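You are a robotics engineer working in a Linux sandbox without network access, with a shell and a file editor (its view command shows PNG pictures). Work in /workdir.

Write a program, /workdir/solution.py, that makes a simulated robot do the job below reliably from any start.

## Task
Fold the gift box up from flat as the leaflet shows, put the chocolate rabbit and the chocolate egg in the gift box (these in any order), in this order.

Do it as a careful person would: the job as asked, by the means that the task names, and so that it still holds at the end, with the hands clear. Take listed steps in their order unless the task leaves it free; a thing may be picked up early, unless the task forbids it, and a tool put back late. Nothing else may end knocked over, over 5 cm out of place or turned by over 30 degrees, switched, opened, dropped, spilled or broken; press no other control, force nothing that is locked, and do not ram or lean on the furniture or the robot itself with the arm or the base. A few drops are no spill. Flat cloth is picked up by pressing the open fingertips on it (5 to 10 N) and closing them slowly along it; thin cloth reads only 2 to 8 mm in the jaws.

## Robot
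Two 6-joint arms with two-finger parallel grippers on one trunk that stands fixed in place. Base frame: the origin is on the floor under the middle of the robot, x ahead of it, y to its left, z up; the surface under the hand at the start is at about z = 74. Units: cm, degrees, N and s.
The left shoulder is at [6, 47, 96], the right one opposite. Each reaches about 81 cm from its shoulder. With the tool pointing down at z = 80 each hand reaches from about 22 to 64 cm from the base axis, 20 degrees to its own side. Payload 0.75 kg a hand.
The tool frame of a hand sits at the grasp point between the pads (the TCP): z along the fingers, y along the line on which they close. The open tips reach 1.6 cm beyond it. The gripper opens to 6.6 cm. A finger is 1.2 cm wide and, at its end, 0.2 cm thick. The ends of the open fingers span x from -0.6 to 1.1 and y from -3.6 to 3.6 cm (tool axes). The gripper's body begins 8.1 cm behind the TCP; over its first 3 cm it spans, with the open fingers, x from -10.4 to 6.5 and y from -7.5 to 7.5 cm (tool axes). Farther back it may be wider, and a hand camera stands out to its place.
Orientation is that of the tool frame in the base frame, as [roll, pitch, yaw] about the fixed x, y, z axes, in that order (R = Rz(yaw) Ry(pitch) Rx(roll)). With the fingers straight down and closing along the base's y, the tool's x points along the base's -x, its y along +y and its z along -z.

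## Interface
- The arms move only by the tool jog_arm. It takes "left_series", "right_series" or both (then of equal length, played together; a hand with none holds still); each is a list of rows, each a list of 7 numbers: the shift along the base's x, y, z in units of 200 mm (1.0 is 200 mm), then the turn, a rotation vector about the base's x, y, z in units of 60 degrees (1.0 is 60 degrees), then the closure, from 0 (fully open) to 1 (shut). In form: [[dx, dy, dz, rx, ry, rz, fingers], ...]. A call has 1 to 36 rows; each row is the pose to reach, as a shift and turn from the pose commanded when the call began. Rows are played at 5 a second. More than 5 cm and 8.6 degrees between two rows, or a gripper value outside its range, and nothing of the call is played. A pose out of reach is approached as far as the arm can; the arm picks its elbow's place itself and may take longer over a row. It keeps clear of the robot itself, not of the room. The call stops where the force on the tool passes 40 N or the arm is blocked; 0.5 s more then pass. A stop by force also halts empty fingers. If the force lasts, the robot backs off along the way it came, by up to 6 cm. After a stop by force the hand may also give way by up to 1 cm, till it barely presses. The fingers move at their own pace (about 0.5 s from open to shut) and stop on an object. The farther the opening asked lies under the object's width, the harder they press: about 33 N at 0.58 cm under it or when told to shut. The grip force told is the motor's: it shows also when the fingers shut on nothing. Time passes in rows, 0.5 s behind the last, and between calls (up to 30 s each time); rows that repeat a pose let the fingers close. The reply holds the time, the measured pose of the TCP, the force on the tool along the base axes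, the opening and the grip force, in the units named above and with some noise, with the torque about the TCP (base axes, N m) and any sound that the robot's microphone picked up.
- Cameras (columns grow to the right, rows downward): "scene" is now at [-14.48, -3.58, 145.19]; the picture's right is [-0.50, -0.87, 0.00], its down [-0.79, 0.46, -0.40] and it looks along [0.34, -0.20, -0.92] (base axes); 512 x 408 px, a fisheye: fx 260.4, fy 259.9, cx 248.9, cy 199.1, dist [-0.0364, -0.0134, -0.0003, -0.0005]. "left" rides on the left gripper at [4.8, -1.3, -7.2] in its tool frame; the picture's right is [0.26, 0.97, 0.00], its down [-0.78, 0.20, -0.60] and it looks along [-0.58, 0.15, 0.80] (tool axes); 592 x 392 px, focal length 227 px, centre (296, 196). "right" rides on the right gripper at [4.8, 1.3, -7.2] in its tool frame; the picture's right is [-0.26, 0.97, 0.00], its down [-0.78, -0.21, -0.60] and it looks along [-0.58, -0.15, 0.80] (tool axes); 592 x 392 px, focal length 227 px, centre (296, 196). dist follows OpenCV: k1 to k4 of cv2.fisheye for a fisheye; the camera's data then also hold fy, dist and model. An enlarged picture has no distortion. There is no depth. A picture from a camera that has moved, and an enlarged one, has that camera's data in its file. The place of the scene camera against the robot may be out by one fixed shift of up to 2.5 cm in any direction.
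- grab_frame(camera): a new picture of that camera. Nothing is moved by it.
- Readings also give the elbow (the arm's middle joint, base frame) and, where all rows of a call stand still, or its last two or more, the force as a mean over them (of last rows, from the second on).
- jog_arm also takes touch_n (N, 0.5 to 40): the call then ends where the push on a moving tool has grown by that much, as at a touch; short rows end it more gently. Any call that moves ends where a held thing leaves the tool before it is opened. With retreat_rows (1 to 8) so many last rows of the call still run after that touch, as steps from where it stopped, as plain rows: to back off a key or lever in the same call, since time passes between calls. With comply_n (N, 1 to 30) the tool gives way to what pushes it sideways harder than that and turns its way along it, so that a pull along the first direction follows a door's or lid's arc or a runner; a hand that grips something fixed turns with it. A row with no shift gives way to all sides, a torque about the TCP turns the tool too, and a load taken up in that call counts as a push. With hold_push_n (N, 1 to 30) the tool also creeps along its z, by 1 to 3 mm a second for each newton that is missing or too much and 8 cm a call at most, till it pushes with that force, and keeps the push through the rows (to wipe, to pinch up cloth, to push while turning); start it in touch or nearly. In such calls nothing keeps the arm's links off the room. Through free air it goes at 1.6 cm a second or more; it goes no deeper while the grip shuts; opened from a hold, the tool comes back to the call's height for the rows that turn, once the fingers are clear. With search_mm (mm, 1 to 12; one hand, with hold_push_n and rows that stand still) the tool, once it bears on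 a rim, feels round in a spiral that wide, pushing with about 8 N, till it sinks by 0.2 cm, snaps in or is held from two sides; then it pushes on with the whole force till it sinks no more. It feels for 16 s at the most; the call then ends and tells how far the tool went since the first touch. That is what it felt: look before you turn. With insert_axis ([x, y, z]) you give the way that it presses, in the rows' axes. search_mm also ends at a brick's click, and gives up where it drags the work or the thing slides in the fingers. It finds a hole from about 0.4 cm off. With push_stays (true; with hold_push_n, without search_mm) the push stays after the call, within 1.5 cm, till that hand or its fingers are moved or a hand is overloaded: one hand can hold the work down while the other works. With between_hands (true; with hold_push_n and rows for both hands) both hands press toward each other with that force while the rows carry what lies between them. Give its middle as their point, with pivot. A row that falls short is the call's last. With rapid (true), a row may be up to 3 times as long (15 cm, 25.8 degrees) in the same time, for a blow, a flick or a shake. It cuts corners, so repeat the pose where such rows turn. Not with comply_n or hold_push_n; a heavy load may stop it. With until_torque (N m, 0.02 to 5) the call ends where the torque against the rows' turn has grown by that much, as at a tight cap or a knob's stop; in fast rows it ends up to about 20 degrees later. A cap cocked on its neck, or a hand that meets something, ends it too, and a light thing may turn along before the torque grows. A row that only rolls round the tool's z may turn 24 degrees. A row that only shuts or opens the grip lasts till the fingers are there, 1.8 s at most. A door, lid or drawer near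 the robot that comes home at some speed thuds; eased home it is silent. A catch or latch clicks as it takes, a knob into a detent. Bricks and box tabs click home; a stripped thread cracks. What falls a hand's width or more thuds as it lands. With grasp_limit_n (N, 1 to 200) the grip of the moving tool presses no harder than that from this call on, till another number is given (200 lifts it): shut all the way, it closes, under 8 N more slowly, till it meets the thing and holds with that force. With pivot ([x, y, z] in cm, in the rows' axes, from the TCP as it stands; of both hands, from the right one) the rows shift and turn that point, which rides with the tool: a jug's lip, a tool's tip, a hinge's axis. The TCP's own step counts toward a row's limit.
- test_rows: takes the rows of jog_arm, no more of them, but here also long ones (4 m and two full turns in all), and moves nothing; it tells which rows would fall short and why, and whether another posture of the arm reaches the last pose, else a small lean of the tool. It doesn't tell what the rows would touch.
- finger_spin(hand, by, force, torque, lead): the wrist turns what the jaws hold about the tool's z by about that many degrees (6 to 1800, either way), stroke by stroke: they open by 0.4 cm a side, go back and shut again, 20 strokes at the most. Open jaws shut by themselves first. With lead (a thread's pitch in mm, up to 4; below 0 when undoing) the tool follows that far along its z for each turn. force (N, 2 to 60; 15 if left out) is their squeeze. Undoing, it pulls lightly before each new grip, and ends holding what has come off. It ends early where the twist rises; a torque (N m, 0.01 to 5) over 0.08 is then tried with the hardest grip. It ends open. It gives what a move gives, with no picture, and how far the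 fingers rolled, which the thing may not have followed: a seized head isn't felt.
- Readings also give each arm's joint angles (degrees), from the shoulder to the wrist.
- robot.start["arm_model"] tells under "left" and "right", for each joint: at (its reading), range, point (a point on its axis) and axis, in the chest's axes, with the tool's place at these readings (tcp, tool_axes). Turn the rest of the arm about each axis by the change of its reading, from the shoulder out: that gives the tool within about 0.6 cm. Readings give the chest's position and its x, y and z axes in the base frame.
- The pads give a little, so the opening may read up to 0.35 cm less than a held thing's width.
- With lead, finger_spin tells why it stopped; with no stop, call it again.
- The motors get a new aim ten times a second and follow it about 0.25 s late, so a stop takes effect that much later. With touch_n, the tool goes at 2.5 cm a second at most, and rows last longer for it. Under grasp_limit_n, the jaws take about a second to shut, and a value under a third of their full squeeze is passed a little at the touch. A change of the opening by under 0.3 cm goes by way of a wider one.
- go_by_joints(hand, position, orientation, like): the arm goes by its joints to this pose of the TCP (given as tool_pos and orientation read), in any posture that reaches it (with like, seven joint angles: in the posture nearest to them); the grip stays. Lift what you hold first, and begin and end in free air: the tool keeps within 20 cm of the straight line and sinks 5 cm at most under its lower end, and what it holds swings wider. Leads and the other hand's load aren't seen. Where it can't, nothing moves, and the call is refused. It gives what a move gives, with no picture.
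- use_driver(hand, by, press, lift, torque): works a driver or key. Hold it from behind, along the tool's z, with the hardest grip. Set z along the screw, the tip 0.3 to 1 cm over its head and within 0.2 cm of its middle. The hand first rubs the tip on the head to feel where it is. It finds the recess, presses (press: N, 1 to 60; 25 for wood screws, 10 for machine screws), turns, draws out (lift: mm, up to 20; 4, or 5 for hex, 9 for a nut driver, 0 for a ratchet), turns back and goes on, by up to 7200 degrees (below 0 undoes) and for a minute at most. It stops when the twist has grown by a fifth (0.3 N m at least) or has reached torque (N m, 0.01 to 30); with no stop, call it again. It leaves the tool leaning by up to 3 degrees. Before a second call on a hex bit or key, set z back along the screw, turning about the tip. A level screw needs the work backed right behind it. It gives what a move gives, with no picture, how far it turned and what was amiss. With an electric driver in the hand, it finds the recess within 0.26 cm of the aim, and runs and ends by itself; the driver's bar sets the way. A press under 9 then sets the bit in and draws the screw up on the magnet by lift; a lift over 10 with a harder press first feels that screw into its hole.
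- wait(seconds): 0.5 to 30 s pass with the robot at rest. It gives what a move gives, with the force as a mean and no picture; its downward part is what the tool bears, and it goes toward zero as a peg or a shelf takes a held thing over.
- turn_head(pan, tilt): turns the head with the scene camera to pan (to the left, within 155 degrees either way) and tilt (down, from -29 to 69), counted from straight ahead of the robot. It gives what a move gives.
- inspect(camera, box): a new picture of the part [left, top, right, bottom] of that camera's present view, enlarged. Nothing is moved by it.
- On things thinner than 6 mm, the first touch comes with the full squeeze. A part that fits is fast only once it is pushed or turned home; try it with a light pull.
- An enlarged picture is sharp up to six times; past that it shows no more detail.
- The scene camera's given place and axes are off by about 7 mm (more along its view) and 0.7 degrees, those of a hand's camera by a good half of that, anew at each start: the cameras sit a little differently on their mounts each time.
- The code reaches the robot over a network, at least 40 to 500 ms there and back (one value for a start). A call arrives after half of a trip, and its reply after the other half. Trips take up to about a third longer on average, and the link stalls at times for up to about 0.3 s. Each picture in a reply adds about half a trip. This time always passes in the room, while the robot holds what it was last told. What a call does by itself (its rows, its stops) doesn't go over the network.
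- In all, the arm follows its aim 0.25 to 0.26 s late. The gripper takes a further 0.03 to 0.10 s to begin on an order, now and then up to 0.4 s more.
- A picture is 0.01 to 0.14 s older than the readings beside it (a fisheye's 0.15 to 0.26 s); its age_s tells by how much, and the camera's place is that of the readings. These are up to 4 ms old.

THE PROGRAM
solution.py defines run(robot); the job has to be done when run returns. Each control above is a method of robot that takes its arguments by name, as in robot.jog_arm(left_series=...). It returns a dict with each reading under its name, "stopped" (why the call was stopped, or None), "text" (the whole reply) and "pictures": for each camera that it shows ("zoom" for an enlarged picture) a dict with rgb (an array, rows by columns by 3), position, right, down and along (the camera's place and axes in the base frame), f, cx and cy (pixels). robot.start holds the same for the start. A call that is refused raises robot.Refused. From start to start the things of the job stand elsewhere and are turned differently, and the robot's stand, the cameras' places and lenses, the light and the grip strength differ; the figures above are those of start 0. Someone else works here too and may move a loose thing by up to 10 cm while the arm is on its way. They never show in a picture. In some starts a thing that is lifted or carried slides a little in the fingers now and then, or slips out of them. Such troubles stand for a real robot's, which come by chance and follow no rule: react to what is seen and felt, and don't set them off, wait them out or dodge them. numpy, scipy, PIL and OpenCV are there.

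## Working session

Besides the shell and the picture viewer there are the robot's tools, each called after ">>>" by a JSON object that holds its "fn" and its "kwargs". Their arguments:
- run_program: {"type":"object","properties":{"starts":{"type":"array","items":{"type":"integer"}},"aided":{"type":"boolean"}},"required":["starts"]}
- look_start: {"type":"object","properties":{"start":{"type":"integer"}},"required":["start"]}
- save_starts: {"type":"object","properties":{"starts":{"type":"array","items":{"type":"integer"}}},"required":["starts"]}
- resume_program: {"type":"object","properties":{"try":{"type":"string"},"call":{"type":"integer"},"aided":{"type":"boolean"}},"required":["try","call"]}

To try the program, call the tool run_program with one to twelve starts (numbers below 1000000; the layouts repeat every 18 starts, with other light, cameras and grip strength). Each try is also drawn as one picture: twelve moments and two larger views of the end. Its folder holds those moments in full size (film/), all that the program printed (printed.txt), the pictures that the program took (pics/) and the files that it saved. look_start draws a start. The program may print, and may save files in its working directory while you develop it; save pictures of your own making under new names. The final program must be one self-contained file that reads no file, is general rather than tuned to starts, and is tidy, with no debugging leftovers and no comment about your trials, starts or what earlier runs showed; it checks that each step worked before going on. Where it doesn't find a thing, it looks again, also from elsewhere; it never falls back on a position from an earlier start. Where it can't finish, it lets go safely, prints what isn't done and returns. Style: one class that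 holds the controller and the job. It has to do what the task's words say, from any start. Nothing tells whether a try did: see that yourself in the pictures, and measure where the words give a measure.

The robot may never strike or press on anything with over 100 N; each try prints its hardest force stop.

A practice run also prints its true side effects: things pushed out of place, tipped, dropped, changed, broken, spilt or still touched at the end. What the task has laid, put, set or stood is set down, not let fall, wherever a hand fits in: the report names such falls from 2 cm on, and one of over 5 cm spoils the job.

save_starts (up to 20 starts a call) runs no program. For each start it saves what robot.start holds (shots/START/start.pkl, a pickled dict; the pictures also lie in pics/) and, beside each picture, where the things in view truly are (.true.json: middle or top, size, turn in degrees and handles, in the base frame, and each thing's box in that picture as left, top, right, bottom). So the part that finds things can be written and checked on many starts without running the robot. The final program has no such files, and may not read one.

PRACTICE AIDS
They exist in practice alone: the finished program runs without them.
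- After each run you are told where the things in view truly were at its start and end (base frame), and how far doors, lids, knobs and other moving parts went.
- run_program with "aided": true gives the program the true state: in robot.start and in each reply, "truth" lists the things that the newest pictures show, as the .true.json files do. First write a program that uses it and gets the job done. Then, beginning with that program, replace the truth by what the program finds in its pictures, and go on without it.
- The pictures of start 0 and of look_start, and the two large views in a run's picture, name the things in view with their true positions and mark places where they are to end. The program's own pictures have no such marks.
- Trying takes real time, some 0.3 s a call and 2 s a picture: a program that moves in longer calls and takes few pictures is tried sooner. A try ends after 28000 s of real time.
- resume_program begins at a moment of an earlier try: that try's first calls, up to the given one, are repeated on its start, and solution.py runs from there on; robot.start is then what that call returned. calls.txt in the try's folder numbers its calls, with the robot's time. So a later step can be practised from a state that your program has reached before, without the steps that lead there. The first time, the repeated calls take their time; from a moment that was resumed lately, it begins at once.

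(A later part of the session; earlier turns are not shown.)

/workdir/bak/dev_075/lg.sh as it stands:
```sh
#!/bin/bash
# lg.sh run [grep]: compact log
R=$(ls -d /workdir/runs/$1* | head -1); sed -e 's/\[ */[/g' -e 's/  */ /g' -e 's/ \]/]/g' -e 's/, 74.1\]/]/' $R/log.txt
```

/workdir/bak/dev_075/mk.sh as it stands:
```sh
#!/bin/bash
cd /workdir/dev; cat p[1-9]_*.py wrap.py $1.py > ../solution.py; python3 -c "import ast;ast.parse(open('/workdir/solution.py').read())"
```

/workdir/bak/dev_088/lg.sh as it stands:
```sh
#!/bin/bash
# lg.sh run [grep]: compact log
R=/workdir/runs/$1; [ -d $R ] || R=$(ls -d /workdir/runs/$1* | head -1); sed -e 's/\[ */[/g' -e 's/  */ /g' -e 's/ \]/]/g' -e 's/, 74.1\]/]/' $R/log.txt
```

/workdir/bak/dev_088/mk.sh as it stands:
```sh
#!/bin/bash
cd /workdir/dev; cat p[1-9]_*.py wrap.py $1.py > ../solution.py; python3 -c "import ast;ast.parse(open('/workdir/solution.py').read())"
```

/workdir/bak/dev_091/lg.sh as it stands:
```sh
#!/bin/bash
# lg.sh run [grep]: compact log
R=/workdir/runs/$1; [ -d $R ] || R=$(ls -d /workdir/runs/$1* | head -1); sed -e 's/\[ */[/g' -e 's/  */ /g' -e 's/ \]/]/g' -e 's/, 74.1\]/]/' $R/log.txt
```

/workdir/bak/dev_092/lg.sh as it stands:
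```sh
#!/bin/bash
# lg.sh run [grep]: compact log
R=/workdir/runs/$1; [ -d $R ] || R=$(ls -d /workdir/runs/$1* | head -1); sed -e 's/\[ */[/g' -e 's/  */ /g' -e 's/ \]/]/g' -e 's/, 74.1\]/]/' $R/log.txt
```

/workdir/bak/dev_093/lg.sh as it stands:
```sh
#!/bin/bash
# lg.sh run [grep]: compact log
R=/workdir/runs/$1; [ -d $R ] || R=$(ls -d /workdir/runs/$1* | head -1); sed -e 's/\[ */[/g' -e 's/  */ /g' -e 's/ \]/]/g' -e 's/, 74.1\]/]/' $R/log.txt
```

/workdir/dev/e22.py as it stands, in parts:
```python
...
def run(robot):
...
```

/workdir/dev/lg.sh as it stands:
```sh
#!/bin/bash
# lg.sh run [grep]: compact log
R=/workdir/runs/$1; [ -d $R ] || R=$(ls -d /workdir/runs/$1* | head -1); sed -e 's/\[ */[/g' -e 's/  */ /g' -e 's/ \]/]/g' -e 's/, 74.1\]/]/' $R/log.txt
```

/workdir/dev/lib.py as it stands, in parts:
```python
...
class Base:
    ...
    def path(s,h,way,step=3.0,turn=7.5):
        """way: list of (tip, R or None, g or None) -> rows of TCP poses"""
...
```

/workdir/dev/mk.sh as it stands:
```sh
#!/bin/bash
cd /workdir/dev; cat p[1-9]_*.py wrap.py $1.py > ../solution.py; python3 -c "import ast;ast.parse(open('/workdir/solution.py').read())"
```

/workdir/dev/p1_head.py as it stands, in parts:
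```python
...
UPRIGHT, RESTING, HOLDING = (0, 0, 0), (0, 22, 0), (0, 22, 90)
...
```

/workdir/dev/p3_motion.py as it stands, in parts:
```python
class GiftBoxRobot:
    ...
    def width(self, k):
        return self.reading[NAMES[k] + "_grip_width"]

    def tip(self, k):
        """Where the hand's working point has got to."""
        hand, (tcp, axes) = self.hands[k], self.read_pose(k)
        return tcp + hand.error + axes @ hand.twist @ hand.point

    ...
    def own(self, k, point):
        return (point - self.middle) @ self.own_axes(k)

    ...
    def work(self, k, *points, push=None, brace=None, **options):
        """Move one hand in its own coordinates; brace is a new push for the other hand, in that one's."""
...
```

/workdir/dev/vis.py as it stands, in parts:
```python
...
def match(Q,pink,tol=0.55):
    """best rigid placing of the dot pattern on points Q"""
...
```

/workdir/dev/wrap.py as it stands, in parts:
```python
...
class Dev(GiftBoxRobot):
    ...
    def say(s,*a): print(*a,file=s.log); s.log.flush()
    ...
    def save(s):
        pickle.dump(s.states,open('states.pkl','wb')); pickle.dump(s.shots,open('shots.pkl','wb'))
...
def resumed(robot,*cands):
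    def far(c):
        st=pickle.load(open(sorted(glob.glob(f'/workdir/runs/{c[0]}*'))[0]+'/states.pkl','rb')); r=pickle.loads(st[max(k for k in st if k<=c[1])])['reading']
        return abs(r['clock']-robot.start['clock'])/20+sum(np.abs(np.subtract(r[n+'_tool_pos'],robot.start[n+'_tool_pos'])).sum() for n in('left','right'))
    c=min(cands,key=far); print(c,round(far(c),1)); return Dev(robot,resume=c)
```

View /workdir/m.png

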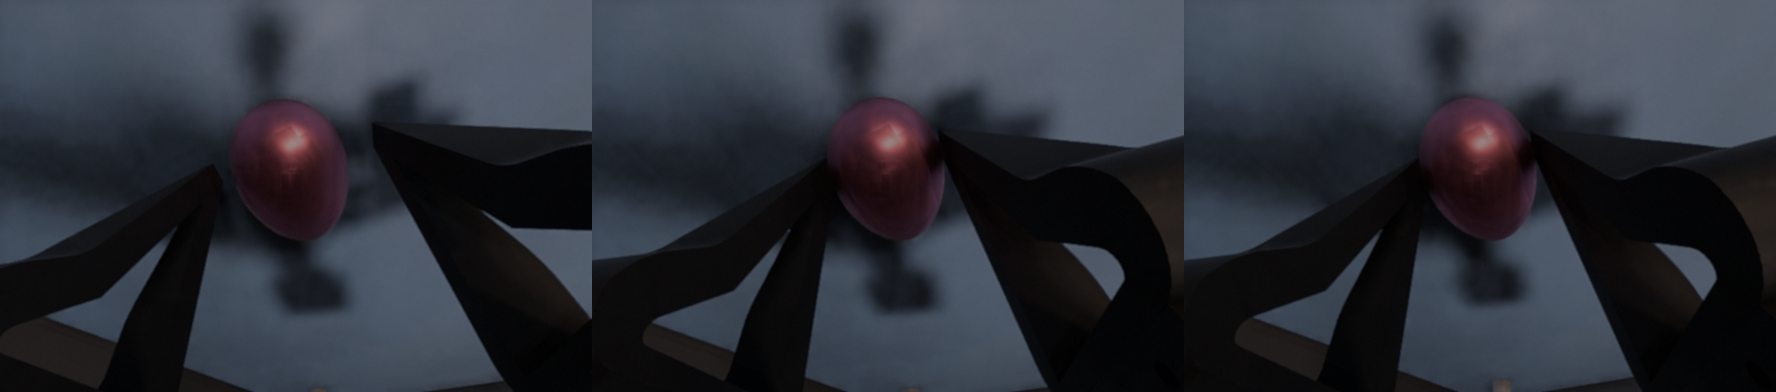

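```bash
cd /workdir; dev/lg.sh 096_start117 | awk '/== lift_end\[-1/{f=1} f' | cut -c1-140 | sed -n '1,130p'
```

```text
== lift_end[-1] #578
#579 r[-0.1 14.2 5.2] e[-0.1 0.1 0.2] F6 w4.0
#580 r[-0. 14.3 2.3] e[-0. 0.1 0.1] F6 w4.0
#581 r[-0.1 14.7 2.2] e[-0.1 0.6 0.] F15 w0.2 LIW=3 LWT=90
#582 r[-0.2 12.3 5.8] e[-0.2 0. 0.6] F29 w0.2 LIW=-13 LOW=48 LWT=75
#583 r[-0.3 13.7 4.4] e[-0.3 0.4 0.3] F17 w0.2 LIW=-11 LOW=27 LWT=87
#584 r[-0.2 13.4 4.3] e[-0.2 0.1 0.2] F13 w5.3 LIW=-2 LOW=22 LWT=78
== roll_end[-1] #584
#585 r[-0.1 13.1 4.] e[-0.1 -0.1 0.] F6 w6.6
#586 r[-0.1 12.8 3.] e[-0.1 -0.1 0.3] F26 w6.6
 STOP stopped in row 4 (right hand): the force on the tool passed its limit at 40 N (the readings are from after the stop); the commanded po
#587 r[-0.6 11.7 3.] e[0. 0. 0.] F8 w6.6
ERR roll_end stopped in row 4 (right hand): the force on the tool passed its limit at 40 N (the readings are from after the stop); the comma
== back_off[] #587
#588 r[-0.6 11.7 3.] e[0. 0. 0.] F6 w6.5
#589 r[-0.4 11.9 9.9] e[0.3 0.2 -0.1] F8 w6.6
#590 l[0.1 3.6 0.5] e[0. -0. 0.1] F2 w1.5 box=[37.2, 2.6]90,0 RWT=85
#591 l[-0.1 3.8 9.7] e[-0.2 0.2 -0.3] F8 w1.5
#592 r[-0.4 12. 9.6] e[0.2 0.2 -0.4] F15 w6.6
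#593 r[-0.7 11.7 10.] e[-0.1 -0. -0.] F6 w6.6
#594 l[-0.1 3.8 9.8] e[-0.2 0.2 -0.2] F15 w3.0
#595 l[0.2 3.5 10.2] e[0.1 -0.1 0.2] F4 w3.0
#596 l[-1. 22.8 14.4] e[0.1 -0.2 0.4] F15 w3.0 r[-0.3 18.9 14.5] e[-0.4 -0.1 0.5] F9 w6.6
#597 look [37.4 2.2] -0.4 scale 1.003 err [0.2 -0.5] -0.4 
 folds w88 w88 e90 e20 f170 f175 e120 e105 e90 e90
#598 egg r0 [59. -42.5] y97 m0.07 true [59.6, -42.6] -170.0
#598 rabbit r0 [39.4 40.6] y136 m0.13 true [39.1, 41.0] 141.0
#599 r[-0.2 15. 11.2] e[-0.2 0. 0.2] F16 w6.6 l[0.4 10.9 11.1] e[0.4 -0.1 0.1] F13 w0.0
#600 glance [0. 0.] err [0.2 -0.5] 
#601 l[-0. 3.2 1.7] e[-0. -0.1 0.2] F6 w0.0
#602 l[-0. 3.3 0.6] e[-0. -0. 0.1] F14 w0.0
#603 l[-0. 3.2 0.5] e[-0. -0.1 0.1] F14 w0.0
#604 l[-0. 3.3 0.5] e[-0. -0. -0.] F22 w0.0
#605 l[-0. 3.3 0.5] e[-0. -0. -0.] F16 w0.0
#606 glance [0.1 -0.1] err [0.2 -0.5] 
== roll_end[-1] #606
#607 r[-0.2 13.2 4.] e[-0.2 -0. -0.] F6 w6.6
#608 r[-0.2 12.8 3.] e[-0.2 -0.1 0.3] F22 w6.6
 STOP stopped in row 4 (right hand): the force on the tool passed its limit at 40 N (the readings are from after the stop); the commanded po
#609 r[-0.5 12. 2.9] e[0. 0. 0.] F14 w6.5
ERR roll_end stopped in row 4 (right hand): the force on the tool passed its limit at 40 N (the readings are from after the stop); the comma
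== back_off[] #609
#610 r[-0.5 12. 2.9] e[0. 0. 0.] F13 w6.5
#611 r[-0.2 12.4 10.1] e[0.4 0.4 0.1] F7 w6.6
#612 l[-0.1 3.3 0.6] e[0. -0. 0.] F3 w1.5
#613 l[-0.1 3.3 9.9] e[-0. -0. -0.1] F6 w1.5
#614 r[-0.3 12.3 9.6] e[0.2 0.3 -0.4] F14 w6.6
#615 r[-0.6 12.2 10.] e[-0.1 0.2 -0.] F6 w6.6
#616 l[-0.2 3.4 9.7] e[-0.1 0.1 -0.3] F4 w3.0
#617 l[-0.3 3.4 9.8] e[-0.2 0.1 -0.2] F6 w3.0
#618 l[-1.2 22.9 14.2] e[0.1 0. 0.2] F15 w3.0 r[0.5 18.9 14.2] e[-0.3 -0.2 0.2] F8 w6.6
#619 look [37.7 2.2] -0.7 scale 1.002 err [0.3 -0.4] 0.3 
 folds w88 w88 e90 e20 f170 f175 e120 e105 e90 e90
#620 egg r0 [58.9 -42.5] y99 m0.06 true [59.6, -42.6] -170.0
#620 rabbit r0 [39.4 40.7] y137 m0.14 true [39.1, 41.0] 141.0
== drag[1, 0] #620
#621 l[-0.1 3.9 7.4] e[-0.1 0.1 0.1] F6 w0.0 r[-0.1 11.4 7.5] e[-0.1 -0.3 0.2] F7 w0.0
#622 l[-0. 3.8 1.7] e[-0. 0. 0.2] F7 w0.0 r[-0.1 11.4 1.5] e[-0.1 -0.3 0.] F7 w0.0 LOW=20 LWT=76
#623 glance [0. -0.] err [0.3 -0.5] 
#624 l[0.2 3.3 1.] e[0.2 -0.5 0.7] F16 w0.0 r[-0.1 11.6 0.6] e[-0.1 -0.1 0.3] F9 w0.0 LOW=4 RIW=92 RWT=87
#625 l[0.2 3.3 1.] e[0.2 -0.5 0.7] F18 w0.0 r[-0.1 11.6 0.4] e[-0.1 -0.1 0.1] F11 w0.0 LOW=-0 RIW=90 RWT=89
#626 l[-0.1 3.5 0.5] e[-0.1 -0.3 -0.1] F16 w0.0 r[-0.1 11.5 0.3] e[-0.1 -0.2 0.] F13 w0.0 RIW=87 RWT=92
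#627 l[-2.2 2.9 0.2] e[-0. 0.3 -0.4] F16 w0.0 r[1.9 12.7 0.3] e[-0.1 -0.2 -0.] F20 w0.0 box=[35.7, 2.4]90,0 RIW=84 RWT=95
#628 l[-0.1 3.9 0.4] e[-0.1 0.1 -0.2] F10 w0.0 r[-0. 11.5 0.5] e[-0. -0.2 0.2] F19 w0.0 LOW=4
#629 l[0.2 3.6 9.1] e[0.2 -0.2 0.1] F8 w0.0 r[-0.2 11.5 9.2] e[-0.2 -0.2 0.2] F9 w0.0 LOW=8
#630 l[1.1 24.1 14.2] e[0.1 0.1 0.2] F14 w0.0 r[-1.1 18. 14.1] e[-0.1 0. 0.1] F17 w0.0
#631 look [35.8 1.9] -0.0 scale 1.004 err [0.2 -0.5] -0.0 
 folds w86 w88 e90 e20 f170 f60 e120 e105 e90 e90
#632 r[-0.2 14.8 11.1] e[-0.2 -0.2 0.1] F15 w6.6 l[0.1 11. 11.] e[0.1 0. -0.] F13 w0.0
#633 glance [0. 0.] err [0.2 -0.5] 
#634 l[-0.1 3.3 1.5] e[-0.1 -0. -0.] F6 w0.0
#635 l[-0.2 3.4 0.2] e[-0.2 0.1 -0.2] F14 w0.0
#636 l[-0.2 3.4 0.1] e[-0.2 0.1 -0.3] F7 w0.0
#637 l[-0.2 3.4 0.5] e[-0.2 0.1 -0.] F21 w0.0
#638 l[-0.2 3.4 0.5] e[-0.2 0.1 -0.] F16 w0.0
#639 glance [-0. 0.] err [0.2 -0.5] 
== roll_end[-1] #639
#640 r[-0.1 13.3 3.7] e[-0.1 0.1 -0.3] F5 w6.6
#641 r[-0.1 13.1 2.9] e[-0.1 0.2 0.3] F37 w6.6
 STOP stopped in row 2 (right hand): the force on the tool passed its limit at 46 N (the readings are from after the stop); the commanded po
#642 r[-0.3 12.8 2.8] e[0. 0. 0.] F16 w6.6
ERR roll_end stopped in row 2 (right hand): the force on the tool passed its limit at 46 N (the readings are from after the stop); the comma
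== back_off[] #642
#643 r[-0.3 12.8 2.8] e[0. 0. 0.] F10 w6.5
#644 r[-0.1 13.2 10.] e[0.2 0.4 0.] F5 w6.6
#645 l[-0.2 3.3 0.6] e[-0. -0.1 0.1] F3 w1.5
#646 l[-0.3 3.4 10.] e[-0.1 0. -0.] F6 w1.5
#647 r[0. 13.1 9.6] e[0.4 0.3 -0.4] F12 w6.6
#648 r[-0.4 12.7 9.9] e[-0. -0. -0.1] F5 w6.6
#649 l[-0.2 3.5 9.8] e[-0.1 0.1 -0.2] F8 w3.0
#650 l[-0.1 3.4 9.9] e[0. -0. -0.1] F6 w3.0
#651 l[0.5 22.9 14.1] e[-0.1 -0.1 0.1] F10 w3.0 r[-1.1 19. 14.6] e[-0.3 0.1 0.6] F9 w6.6
#652 look [36.1 2.] -0.5 scale 1.003 err [0.3 -0.5] -0.5 
 folds w88 w88 e90 e20 f170 f60 e120 e105 e90 e90
#653 egg r0 [58.9 -42.5] y96 m0.06 true [59.6, -42.6] -170.0
#653 rabbit r0 [39.3 40.6] y141 m0.13 true [39.1, 41.0] 141.0
#654 r[-0.1 14.9 11.3] e[-0.1 -0.1 0.3] F14 w6.6 l[0.1 11. 11.] e[0.1 0. 0.] F13 w0.0
#655 glance [-0. 0.] err [0.3 -0.5] 
#656 l[-0.1 3.5 1.3] e[-0.1 0.2 -0.2] F7 w0.0
#657 l[-0.1 3.3 0.6] e[-0.1 0. 0.1] F14 w0.0
#658 l[-0. 3.3 0.5] e[-0. -0. 0.1] F10 w0.0
#659 l[-0.1 3.3 0.5] e[-0.1 0. -0.] F20 w0.0
#660 l[-0.1 3.3 0.5] e[-0.1 0. -0.] F12 w0.0
#661 glance [0.1 -0.1] err [0.3 -0.4] 
== roll_end[-1] #661
#662 r[-0.1 13.1 4.] e[-0.1 -0.1 -0.] F5 w6.6
#663 r[-0. 12.8 2.9] e[-0. -0.1 0.3] F23 w6.6
#664 r[-0.2 9.6 3.8] e[-0.2 -0.2 0.3] F9 w6.6 LOW=27
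#665 r[0. 7.5 6.] e[0. -0.3 0.1] F11 w6.6 LOW=74
#666 r[0. 6.5 6.3] e[0. -0.2 0.1] F16 w6.6 LOW=90
#667 r[0.1 7.9 4.7] e[0.1 -0. -0.2] F22 w3.4 box=[36.0, 2.6]90,0 LFE=97 LIW=2 LWT=83
#668 r[0. 8.1 4.2] e[0. 0.4 -0.4] F28 w3.4 LBE=98 LIW=5 LWT=93
#669 r[-0. 8.2 3.9] e[-0. 0.6 -0.2] F33 w3.5 LIW=24 LWT=91
#670 r[-0.2 8.3 3.1] e[-0.2 0.6 0.1] F17 w3.4 LBE=94 LFE=94 LIW=27 LWT=99
#671 r[-0.2 8.3 1.9] e[-0.2 0.6 -0.1] F20 w3.4 LIW=40
#672 r[-0.3 8.6 1.6] e[-0.3 0.5 0.] F16 w2.6 LFE=93 LIW=52
#673 r[-0.3 8.8 1.7] e[-0.3 0.3 0.2] F16 w2.2 LBE=90 LFE=90 LIW=59
== latch[-1] #673
#674 r[-0.3 9.1 1.7] e[-0.3 0.1 0.1] F20 w1.9 l[0.1 3.7 0.5] e[0.2 0.4 -0.1] F14 w0.0 LIW=71 LWT=91
#675 r[-0.2 9. 1.7] e[-0.2 0.1 0.2] F21 w2.6 LIW=58 LWT=98
#676 r[-0.2 8.8 1.8] e[-0.2 0.3 0.3] F14 w2.6 LIW=54
#677 r[-0.2 8.9 1.8] e[-0.2 -0. 0.2] F15 w2.1 l[0.1 3.8 0.5] e[0.2 0.4 -0.] F12 w0.0 LIW=62
#678 r[-0.2 8.9 1.8] e[-0.2 -0.1 0.2] F12 w2.6 LIW=56
#679 r[-0.2 8.7 1.6] e[-0.2 0.2 0.1] F21 w2.6 LIW=54
#680 r[-0.2 9. 1.6] e[-0.2 0. 0.] F16 w2.1 l[0.1 3.8 0.5] e[0.2 0.4 -0.] F12 w0.0 LIW=66 LWT=94
#681 r[-0.2 8.8 1.6] e[-0.2 -0.2 0.] F19 w2.6 LIW=56 LWT=98
#682 r[-0.1 8.7 1.7] e[-0.1 0.2 0.2] F20 w2.7 LIW=52
#683 r[-0.2 9. 1.7] e[-0.2 0.1 0.1] F12 w1.9 l[0.1 3.8 0.5] e[0.2 0.4 -0.] F12 w0.0 box=[36.3, 2.9]91,0 LIW=75 LWT=88
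#684 r[0. 8.7 1.7] e[0. -0.2 0.1] F9 w2.6 LIW=62 LWT=92
#685 r[-0.1 8.6 1.4] e[-0.1 0.1 -0.1] F26 w2.7 LIW=54 LWT=99
```

```bash
cd /workdir; dev/lg.sh 096_start117 | awk '/^#685/{f=1} f' | cut -c1-140 | sed -n '1,75p'; for r in runs/09[236]_start*; do echo -n "$(basename $r): "; dev/lg.sh $(basename $r) | awk '/== latch/{f=1;printf " | "} /== (pick|curl|roll|lift|drag|back)/{f=0} f&&/ l\[.* r\[| r\[.* l\[/{match($0,/ w[0-9.]+/); w=substr($0,RSTART+2,RLENGTH-2); printf "%s ",w} f&&/heard/{printf "* "} /look/{f=0}'; echo; done | cut -c1-200
```

```text
#685 r[-0.1 8.6 1.4] e[-0.1 0.1 -0.1] F26 w2.7 LIW=54 LWT=99
#686 r[-0.1 8.9 1.4] e[-0.1 -0. -0.1] F16 w1.9 l[0.1 3.8 0.5] e[0.2 0.4 -0.] F13 w0.0 LIW=78 LWT=86
#687 r[0.1 8.7 1.4] e[0.1 -0.3 -0.1] F11 w2.6 LIW=65 LWT=90
#688 r[0.1 8.6 1.5] e[0.1 0.1 0.] F20 w2.8 LIW=55 LWT=98
#689 r[0. 8.9 1.5] e[0. -0. -0.1] F9 w1.9 l[0.1 3.8 0.5] e[0.3 0.5 -0.] F13 w0.0 LIW=75 LWT=88
#690 r[0.1 8.7 1.5] e[0.1 -0.2 -0.] F8 w2.7 LIW=64 LWT=91
#691 r[-0.1 8.6 1.3] e[-0.1 0.1 -0.2] F18 w2.6 LIW=57 LWT=98
#692 r[-0.1 8.9 1.3] e[-0.1 -0.1 -0.2] F16 w1.8 l[0.2 3.8 0.5] e[0.3 0.5 -0.] F13 w0.0 LIW=82 LWT=83
#693 r[0.1 8.7 1.3] e[0.1 -0.2 -0.2] F16 w2.6 LIW=68 LWT=90
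#694 r[0. 8.5 1.5] e[0. -0. 0.] F24 w2.7 LIW=58 LWT=95
#695 r[-0. 8.8 1.5] e[-0. -0.2 -0.] F13 w2.0 l[0.2 3.8 0.5] e[0.3 0.5 -0.] F13 w0.0 LIW=74 LWT=88
#696 r[0. 8.6 1.5] e[0. -0.4 -0.] F19 w2.7 LIW=66 LOW=88
#697 r[-0.2 8.4 1.5] e[-0.2 -0.1 -0.] F20 w2.7 LIW=57 LOW=90 LWT=96
 STOP stopped in row 3 (right hand): the held thing left the tool; the commanded pose is now the measured one
#699 r[-0.1 9.2 7.2] e[-0.1 0.2 -1.3] F9 w2.6 LBE=87 LIW=43 LOW=48 LWT=76
#700 l[0.1 3.6 0.5] e[0.2 0.3 0.] F7 w0.0 r[-0.1 9.2 7.4] e[-0.1 0.2 -1.1] F12 w2.6
#701 l[0.1 3.3 9.2] e[0.2 -0. 0.2] F9 w0.0
#702 l[-0.1 23.1 14.2] e[-0.1 0.1 0.2] F15 w0.0 r[-0.3 19.3 12.8] e[0.3 0.4 -1.2] F15 w2.6
#703 look [36.5 2.4] 1.6 scale 1.004 err [0.2 -0.5] -0.4 
 folds w88 w88 e90 e55 f165 f95 e90 e75 e120 e105
#704 egg r0 [58.9 -42.5] y99 m0.06 true [59.6, -42.6] -170.0
#704 rabbit r0 [39.4 40.6] y136 m0.13 true [39.1, 41.0] 141.0
#705 r[0.1 15.2 9.8] e[0.1 0.2 -1.2] F15 w6.6 l[-0.1 11.1 10.9] e[-0.1 0.1 -0.1] F12 w0.0
#706 glance [0. 0.] err [0.2 -0.5] 
#707 l[-0.2 3.4 1.4] e[-0.2 0.1 -0.1] F5 w0.0
#708 l[-0.1 3.2 0.6] e[-0.1 -0.1 0.1] F12 w0.0
#709 l[-0. 3.2 0.5] e[-0. -0.1 0.1] F10 w0.0
#710 l[-0. 3.2 0.5] e[-0. -0.1 -0.] F24 w0.0
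#711 l[-0. 3.2 0.5] e[-0. -0.1 -0.] F14 w0.0
#712 glance [0. -0.1] err [0.3 -0.5] 
== roll_end[-1] #712
#713 r[0.1 11.2 3.8] e[0.1 -0.4 -0.2] F23 w6.6 LBE=122 LFE=122 LIW=41 LOW=55 LWT=78
#714 r[0.3 8. 5.] e[0.3 0.3 -1.] F8 w6.6 LBE=97 LFE=94
#715 r[0.2 7.1 5.2] e[0.2 0.3 -0.9] F17 w6.6 LOW=76 LWT=76
#716 r[0.3 8.1 3.9] e[0.3 0.2 -1.] F12 w3.4 LOW=88
#717 r[0.3 8.3 3.4] e[0.3 0.6 -1.2] F23 w3.4 LIW=43 LOW=91 LWT=79
#718 r[0.2 8.4 2.9] e[0.2 0.7 -1.2] F28 w3.4 LFE=96 LIW=46 LWT=87
 STOP stopped in row 6 (right hand): the held thing left the tool; the commanded pose is now the measured one
#720 r[0.3 8.6 1.8] e[0.3 0.9 -1.2] F17 w3.3 LBE=91 LFE=90 LIW=51 LWT=94
#721 r[0.2 8.4 1.8] e[0.2 0.7 -0.2] F17 w3.4 LWT=92
 STOP stopped in row 3 (right hand): the held thing left the tool; the commanded pose is now the measured one
#723 r[-0.1 8.6 1.4] e[-0.1 0.5 -0.2] F7 w2.5 box=[36.5, 3.3]93,0 LIW=57 LWT=98
#724 r[-0.1 8.8 1.4] e[-0.1 0.3 -0.1] F17 w2.1 LIW=69 LWT=92
== latch[-1] #724
#725 r[-0.1 9.3 1.6] e[-0.1 0.4 0.] F7 w1.0 l[0.1 3.7 0.5] e[0.1 0.3 0.] F14 w0.0 LIW=107 LWT=70
 heard: click, click
#726 r[-0.2 9.4 1.5] e[-0.2 0.5 0.4] F24 w0.9 LIW=99 LWT=82
#727 r[-0.2 9.4 1.5] e[-0.2 0.5 0.7] F24 w0.9
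#728 r[-0.2 9.4 1.5] e[-0.2 0.5 0.9] F26 w0.9
#729 r[0. 9.5 0.3] e[0. 0.6 -0.3] F12 w2.5 LIW=96
#730 r[-0.2 9.1 8.7] e[-0.2 0.1 0.2] F8 w2.6
#731 l[0.1 3.6 0.6] e[0.2 0.2 0.] F6 w0.0 r[-0.2 9.1 8.8] e[-0.2 0.1 0.3] F9 w2.6
#732 l[0.1 3.3 9.3] e[0.2 -0.1 0.3] F9 w0.0
#733 l[0.4 22.7 14.1] e[-0.1 0. 0.1] F14 w0.0 r[0.6 19.5 14.3] e[0. 0.2 0.3] F14 w2.6
#734 look [36.8 2.7] 3.1 scale 1.005 err [0.2 -0.4] 0.1 
 folds w88 w90 e90 e90 f165 f170 e90 e75 e75 e90
#735 l[-2.1 36.5 27.3] e[-0.3 -0. 0.3] F8 w0.0 r[6.1 41.4 27.2] e[-0. 0. 0.2] F9 w2.6
#736 egg r0 [59. -42.4] y103 m0.09 true [59.6, -42.6] -170.0
== stow['egg'] #737
== pick['egg'] #737
 grasp -1 [0. -0.] spin 13 turn 80 score 1.2
#738 r[-19.3 46.3 8.4] e[0.5 0.2 -0.1] F7 w6.6
#739 egg r0 [58.7 -42.] y100 m0.04 true [59.6, -42.6] -170.0
#740 r[-19.6 45.7 6.9] e[-0.1 -0.1 -0.1] F7 w6.6
#742 r[-19.7 45.6 1.9] e[-0.3 -0.2 0.1] F5 w6.6
#743 r[-19.7 45.6 1.3] e[-0.2 -0.2 -0.] F5 w6.6
#744 r[-19.5 45.4 1.] e[-0. -0.4 -0.3] F7 w4.6 egg=[59.3, -41.5, 75.5]-166,0
#745 r[-19.5 45.6 1.5] e[-0. -0.2 -0.2] F19 w4.5 egg=[59.3, -41.7, 76.0]-166,1
#746 glance [-0. -0.] err [0.2 -0.4] 
#747 r[-19.5 45.7 2.6] e[-0.1 -0.1 -0.2] F10 w4.5 egg=[59.3, -41.8, 77.2]-166,1
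#748 r[-0.4 3.9 8.1] e[-0.4 0.1 0.1] F26 w4.5 egg=[37.3, 0.3, 82.6]-84,3
#749 glance [0. 0.] err [0.3 -0.4] 
== put['egg'] #749
#750 r[-0. 4. 2.6] e[-0. 0.2 -0.] F5 w4.5 egg=[36.9, 0.3, 77.1]-84,3
#751 r[-0. 3.9 1.4] e[-0. 0.1 0.1] F5 w4.6 egg=[36.9, 0.3, 75.9]-84,2
092_start72:  | * 2.6 2.6  | * 0.0 0.0 
092_start73:  | * 2.6 2.6  | * 0.0 0.0 
092_start75:  | * 2.6 2.6  |  | * 0.0 0.0 
092_start76:  | * 2.6 2.6  | * 0.0 0.0 
092_start77:  | * 2.6 2.6  | * 0.0 0.0 
092_start79:  | * 2.5 2.5  | * 0.0 0.0 
092_start80: 
092_start82:  | * 2.6 2.6  | * 0.0 0.0 
092_start83:  | * 2.6 2.6  | * 0.0 0.0 
092_start86:  |  | * 2.7 2.7  | * 0.0 0.0 
092_start87:  | * 2.6 2.6  | * 0.0 0.0 
092_start89:  |  | * 2.6 2.6  | 0.0 0.0  | * 0.0 0.0 
093_start101:  | * 2.6 2.6  | * 0.0 0.0 
093_start104:  | 2.6 2.6  | 2.6 2.6  | 2.6 2.6  | 2.6 2.6  | 3.9 3.8 3.8  |  | 
093_start107:  | * 2.6 2.6  | * 0.0 0.0 
093_start91:  | * 2.6 2.6  | * 0.0 0.0 
093_start94:  | * 2.6 2.6  | * 0.0 0.0 
093_start98:  |  | * 2.6 2.6  | * 0.0 0.0 
096_start110:  | 1.4 0.9 * 2.5 2.5  | 1.0 * 0.0 0.0 
096_start111:  | 0.8 * 2.6 2.6  | 1.9 1.8 0.8 * 0.0 0.0 
096_start112:  | 0.8 * 2.6 2.6  | 0.8 * 0.0 0.0 
096_start113:  | 0.9 * 2.6 2.6  | 0.8 * 0.0 0.0 
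096_start114:  | 2.2 2.0 1.6 0.8 * 2.6 2.6  | 2.2 1.7 0.8 * 0.0 0.0 
096_start115:  | 2.1 1.7 0.8 * 2.6 2.6  | 0.8 * 0.0 0.0 
096_start116:  | 0.9 * 2.6 2.6  | 0.8 * 0.0 0.0 
096_start117:  | 0.8 * 2.6 2.6  | 1.9 2.1 2.1 1.9 1.9 1.9 1.8 2.0 0.0 0.0  | 1.0 * 0.0 0.0 
096_start120:  | 2.0 0.8 * 2.6 2.6  | 2.1 1.9 1.7 0.9 * 0.0 0.0 
096_start121:  | 1.9 1.6 0.8 * 2.6 2.6  | 1.6 0.8 * 0.0 0.0 
096_start122:  | 0.8 * 2.6 2.6  | 0.9 * 0.0 0.0 
096_start124:  | 0.9 * 2.6 2.6  | 1.8 0.8 * 0.0 0.0 
```

```bash
cd /workdir; cat > /tmp/lt.py <<'E'
import re,sys,glob,subprocess,os
for d in sorted(sum((glob.glob('/workdir/runs/'+p+'*') for p in sys.argv[1:]),[])):
    if not os.path.exists(d+'/log.txt'): continue
    L=subprocess.run(['/workdir/dev/lg.sh',os.path.basename(d)],capture_output=True,text=True).stdout.split('\n')
    ang={}; inl=0; prev=''
    for l in L:
        before=dict(ang)
        for n,v in re.findall(r' ([A-Z]{2,3})=(-?\d+)',l): ang[n]=int(v); last=n
        if l.startswith('== latch'): inl=1; hand='l' if '[1]' in l else 'r'; side=S; print('\n'+os.path.basename(d)[-8:],hand,'pre',re.search(hand+r'(\[.*?\]) e(\[.*?\])',prev).group(1),ang.get(side+'IW'),ang.get(side+'WT'),end=' :: '); continue
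        if l.startswith('=='): inl=0
        m=re.findall(r' ([LR])IW=',l)
        if m: S=m[-1]
        if inl and re.match(r'#\d+ '+hand+r'\[.* w[\d.]+ [lr]\[',l):
            m=re.match(r'#\d+ .\[(.*?)\] e\[(.*?)\] F(\d+) w([\d.]+)',l)
            if float(m.group(4))<2.45: print('y%s z%s'%tuple(m.group(1).split()[1:]),'F'+m.group(3),'w'+m.group(4),ang.get(side+'IW'),ang.get(side+'WT'),end=' | ')
        if 'heard' in l and inl: print('*',end=''); inl=0
        if l.startswith('#'): prev=l
E
python3 /tmp/lt.py 096 | cut -c1-230
```

```text
start110 l pre [-0.1 8. 1.7] 60 98 :: y8.5 z1.8 F18 w1.4 97 73 | y8.7 z1.4 F24 w0.9 112 69 | *
start110 r pre [-0.2 8.3 1.6] 65 95 :: y8.9 z1.9 F18 w1.0 108 70 | *
start111 l pre [-0.2 8.2 1.5] 72 90 :: y8.9 z1.7 F15 w0.8 109 71 | *
start111 r pre [-0.1 8.2 1.8] 61 97 :: y8.5 z1.9 F21 w1.9 66 94 | y8.6 z1.8 F20 w1.8 78 86 | y8.9 z1.6 F21 w0.8 110 70 | *
start112 l pre [-0.1 8.3 1.3] 72 90 :: y8.8 z1.5 F23 w0.8 108 72 | *
start112 r pre [0.1 8.2 1.5] 62 97 :: y8.8 z1.8 F17 w0.8 109 71 | *
start113 l pre [-0. 8.1 1.6] 66 94 :: y8.7 z1.8 F19 w0.9 109 70 | *
start113 r pre [0.1 7.9 1.7] 70 91 :: y8.4 z1.9 F22 w0.8 109 71 | *
start114 l pre [-0.2 8.1 1.5] 62 97 :: y8.4 z1.6 F27 w2.2 66 94 | y8.5 z1.7 F24 w2.0 73 89 | y8.7 z1.6 F22 w1.6 92 77 | y9.1 z1.5 F21 w0.8 108 72 | *
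start114 r pre [0.1 8.1 1.5] 61 98 :: y8.3 z1.7 F21 w2.2 64 96 | y8.6 z1.7 F22 w1.7 86 81 | y9. z1.5 F23 w0.8 110 71 | *
start115 l pre [-0. 8.1 1.8] 61 98 :: y8.3 z1.9 F27 w2.1 62 98 | y8.5 z1.9 F22 w1.7 82 83 | y8.9 z1.5 F24 w0.8 110 70 | *
start115 r pre [0.1 8.3 1.3] 71 90 :: y8.9 z1.6 F19 w0.8 108 73 | *
start116 l pre [-0.2 8.2 1.5] 66 94 :: y8.7 z1.7 F20 w0.9 109 71 | *
start116 r pre [0. 8.2 1.6] 64 95 :: y8.8 z1.8 F15 w0.8 109 71 | *
start117 l pre [-0.3 8. 1.5] 68 92 :: y8.7 z1.6 F20 w0.8 109 72 | *
start117 r pre [-0.3 8.8 1.7] 59 99 :: y9.1 z1.7 F20 w1.9 71 91 | y8.9 z1.8 F15 w2.1 62 98 | y9. z1.6 F16 w2.1 66 94 | y9. z1.7 F12 w1.9 75 88 | y8.9 z1.4 F16 w1.9 78 86 | y8.9 z1.5 F9 w1.9 75 88 | y8.9 z1.3 F16 w1.8 82 83 | y8.8 
start117 r pre [-0.1 8.8 1.4] 69 92 :: y9.3 z1.6 F7 w1.0 107 70 | *
start120 l pre [-0.2 8.2 1.5] 62 97 :: y8.5 z1.6 F23 w2.0 73 89 | y9. z1.8 F16 w0.8 107 73 | *
start120 r pre [0.1 8.1 1.6] 61 98 :: y8.4 z1.6 F19 w2.1 66 94 | y8.6 z1.7 F27 w1.9 78 86 | y8.7 z1.6 F19 w1.7 88 80 | y9. z1.5 F21 w0.9 108 72 | *
start121 l pre [0.1 8.2 1.6] 61 98 :: y8.5 z1.8 F21 w1.9 74 88 | y8.7 z1.7 F18 w1.6 90 78 | y9. z1.4 F21 w0.8 110 70 | *
start121 r pre [0.1 8.4 1.5] 76 88 :: y8.7 z1.5 F25 w1.6 90 78 | y9. z1.5 F22 w0.8 108 72 | *
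start122 l pre [-0. 8.3 1.3] 67 94 :: y8.9 z1.6 F21 w0.8 110 71 | *
start122 r pre [-0.1 8.3 1.5] 69 92 :: y8.9 z1.7 F23 w0.9 109 70 | *
start124 l pre [-0.2 8.1 1.4] 63 96 :: y8.9 z1.7 F17 w0.9 109 71 | *
start124 r pre [0.2 8. 1.8] 63 96 :: y8.3 z1.9 F23 w1.8 77 87 | y8.8 z1.7 F22 w0.8 110 70 | *
```

```bash
cd /workdir; for s in 114 117 120; do dev/lg.sh 096_start$s | grep "== latch\|== roll_end" | tr '\n' ' '; echo; done
cat > dev/e23.py <<'E'

def run(robot):
    s=resumed(robot,('096_start117',673),('096_start114',MOM114)); k=s.worker
    try:
        s.work(k,(0,8.6,1.0,UPRIGHT),push=[(0,0,0)],step=0.2,dwell=1)
        s.work(k,(0,8.95,0.95,UPRIGHT,0),push=(0,0,0),brace=(0,0,-12),step=0.15,dwell=5,grasp_limit_n=200)
        if s.width(k)>1.3:
            s.say('lift')
            s.work(k,(0,8.95,1.3),push=(0,0,5),step=0.1,dwell=2)
        if s.width(k)>1.3:
            s.say('lean')
            y=s.own(k,s.tip(k))[1]
            s.work(k,(0,y,1.3,(0,6,0)),push=(0,0,0),degrees=1.5,dwell=2)
            s.work(k,(0,y,1.3,(0,0,0)),degrees=1.5,dwell=2)
    finally: s.save()
E
sed -i "s/MOM114/$(dev/lg.sh 096_start114 | grep '== latch' | head -1 | sed 's/.*#//')/" dev/e23.py; head -4 dev/e23.py; dev/mk.sh e23
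```

```text
== roll_end[1] #424 == latch[1] #437 == roll_end[-1] #494 == latch[-1] #506 
== roll_end[1] #524 == latch[1] #536 == roll_end[-1] #584 == roll_end[-1] #606 == roll_end[-1] #639 == roll_end[-1] #661 == latch[-1] #673 == roll_end[-1] #712 == latch[-1] #724 
== roll_end[1] #447 == latch[1] #460 == roll_end[-1] #511 == latch[-1] #524 

def run(robot):
    s=resumed(robot,('096_start117',673),('096_start114',437)); k=s.worker
    try:
```

>>> {"fn": "resume_program", "kwargs": {"try": "096_start117", "call": 673, "aided": true}}

```text
start 117: the program ran to its end; ended at 1479 s after 2 calls; force stops 3, the hardest at 41 N; side effects: none; picture: runs/099_start117/film.png
truly, at the start (base frame, cm): gift box middle [39.5, -16.0, 74.1], turned 85.0 degrees; chocolate rabbit middle [39.0, 18.4, 77.9], turned 144.0 degrees; gift box inside top [39.1, -15.9, 74.3], turned 85.0 degrees; chocolate egg middle [59.6, -42.6, 75.5], turned -170.0 degrees; gift box left outer wall middle [38.5, -27.7, 74.1], turned to 0.0 degrees (shut 90.0, open 0.0); gift box left wall top middle [38.2, -30.4, 74.1], turned to 0.0 degrees (shut 90.0, open 0.0); gift box left inner wall middle [38.0, -33.1, 74.1], turned to 0.0 degrees (shut 90.0, open 0.0); gift box right inner wall middle [41.0, 1.1, 74.1], turned to 0.0 degrees (shut 90.0, open 0.0); gift box left back ear middle [30.1, -26.9, 74.1], turned to 0.0 degrees (shut 90.0, open 0.0); gift box right wall top middle [40.7, -1.5, 74.1], turned to 0.0 degrees (shut 90.0, open 0.0); gift box right back ear middle [32.1, -3.6, 74.1], turned to 0.0 degrees (shut 90.0, open 0.0); gift box right outer wall middle [40.5, -4.3, 74.1], turned to 0.0 degrees (shut 90.0, open 0.0); gift box left front ear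 middle [46.9, -28.3, 74.1], turned to 0.0 degrees (shut 90.0, open 0.0); gift box back wall middle [30.9, -15.2, 74.1], turned to 0.0 degrees (shut 90.0, open 0.0); gift box front wall middle [48.0, -16.7, 74.1], turned to 0.0 degrees (shut 90.0, open 0.0); gift box right front ear middle [48.9, -5.1, 74.1], turned to 0.0 degrees (shut 90.0, open 0.0)
truly, at the end (base frame, cm): gift box middle [35.6, -6.8, 74.2], turned 95.0 degrees; chocolate rabbit middle [39.1, 41.0, 77.9], turned 141.0 degrees; gift box inside top [35.2, -6.9, 74.3], turned 95.0 degrees; gift box right inner wall middle [34.2, 10.2, 75.1], turned to -1.3 degrees (shut 90.0, open 0.0); gift box right wall top middle [34.4, 7.6, 74.3], turned to 18.3 degrees (shut 90.0, open 0.0); gift box right outer wall middle [34.6, 4.9, 74.2], turned to -0.0 degrees (shut 90.0, open 0.0); gift box right front ear middle [38.4, 3.0, 76.5], turned to 76.9 degrees (shut 90.0, open 0.0); gift box right back ear middle [30.6, 2.0, 77.1], turned to 85.3 degrees (shut 90.0, open 0.0); gift box front wall middle [41.8, -6.3, 76.6], turned to 89.4 degrees (shut 90.0, open 0.0); gift box back wall middle [28.8, -7.4, 76.5], turned to 73.4 degrees (shut 90.0, open 0.0); gift box left front ear middle [39.9, -16.1, 76.5], turned to 76.3 degrees (shut 90.0, open 0.0); gift box left outer wall middle [36.6, -18.5, 74.2], turned to 0.1 degrees (shut 90.0, open 0.0); gift box left wall top middle [36.8, -21.2, 74.3], turned to 20.5 degrees (shut 90.0, open 0.0); gift box left inner wall middle [37.0, -23.2, 76.1], turned to 25.2 degrees (shut 90.0, open 0.0); leaflet middle [75.9, -4.7, 87.3], turned -84.0 degrees
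truly, parts that move: gift box left outer wall turns from 90 (shut) to 0 (open) degrees: 0 at the start, -0.1 to 2.2 on the way, 0.1 at the end; gift box left wall top turns from 90 (shut) to 0 (open) degrees: 0 at the start, 0 to 44.6 on the way, 20.5 at the end; gift box left inner wall turns from 90 (shut) to 0 (open) degrees: 0 at the start, 0 to 47.9 on the way, 25.2 at the end; gift box right inner wall turns from 90 (shut) to 0 (open) degrees: 0 at the start, -4.6 to 13.4 on the way, -1.3 at the end; gift box left back ear turns from 90 (shut) to 0 (open) degrees: 0 at the start, -27.3 to 138.5 on the way, 69.1 at the end; gift box right wall top turns from 90 (shut) to 0 (open) degrees: 0 at the start, 0 to 76.2 on the way, 18.3 at the end; gift box right back ear turns from 90 (shut) to 0 (open) degrees: 0 at the start, -27.3 to 158.9 on the way, 85.3 at the end; gift box right outer wall turns from 90 (shut) to 0 (open) degrees: 0 at the start, -2.9 to 5.4 on the way, -0 at the end
('096_start117', 673) 45.5
```

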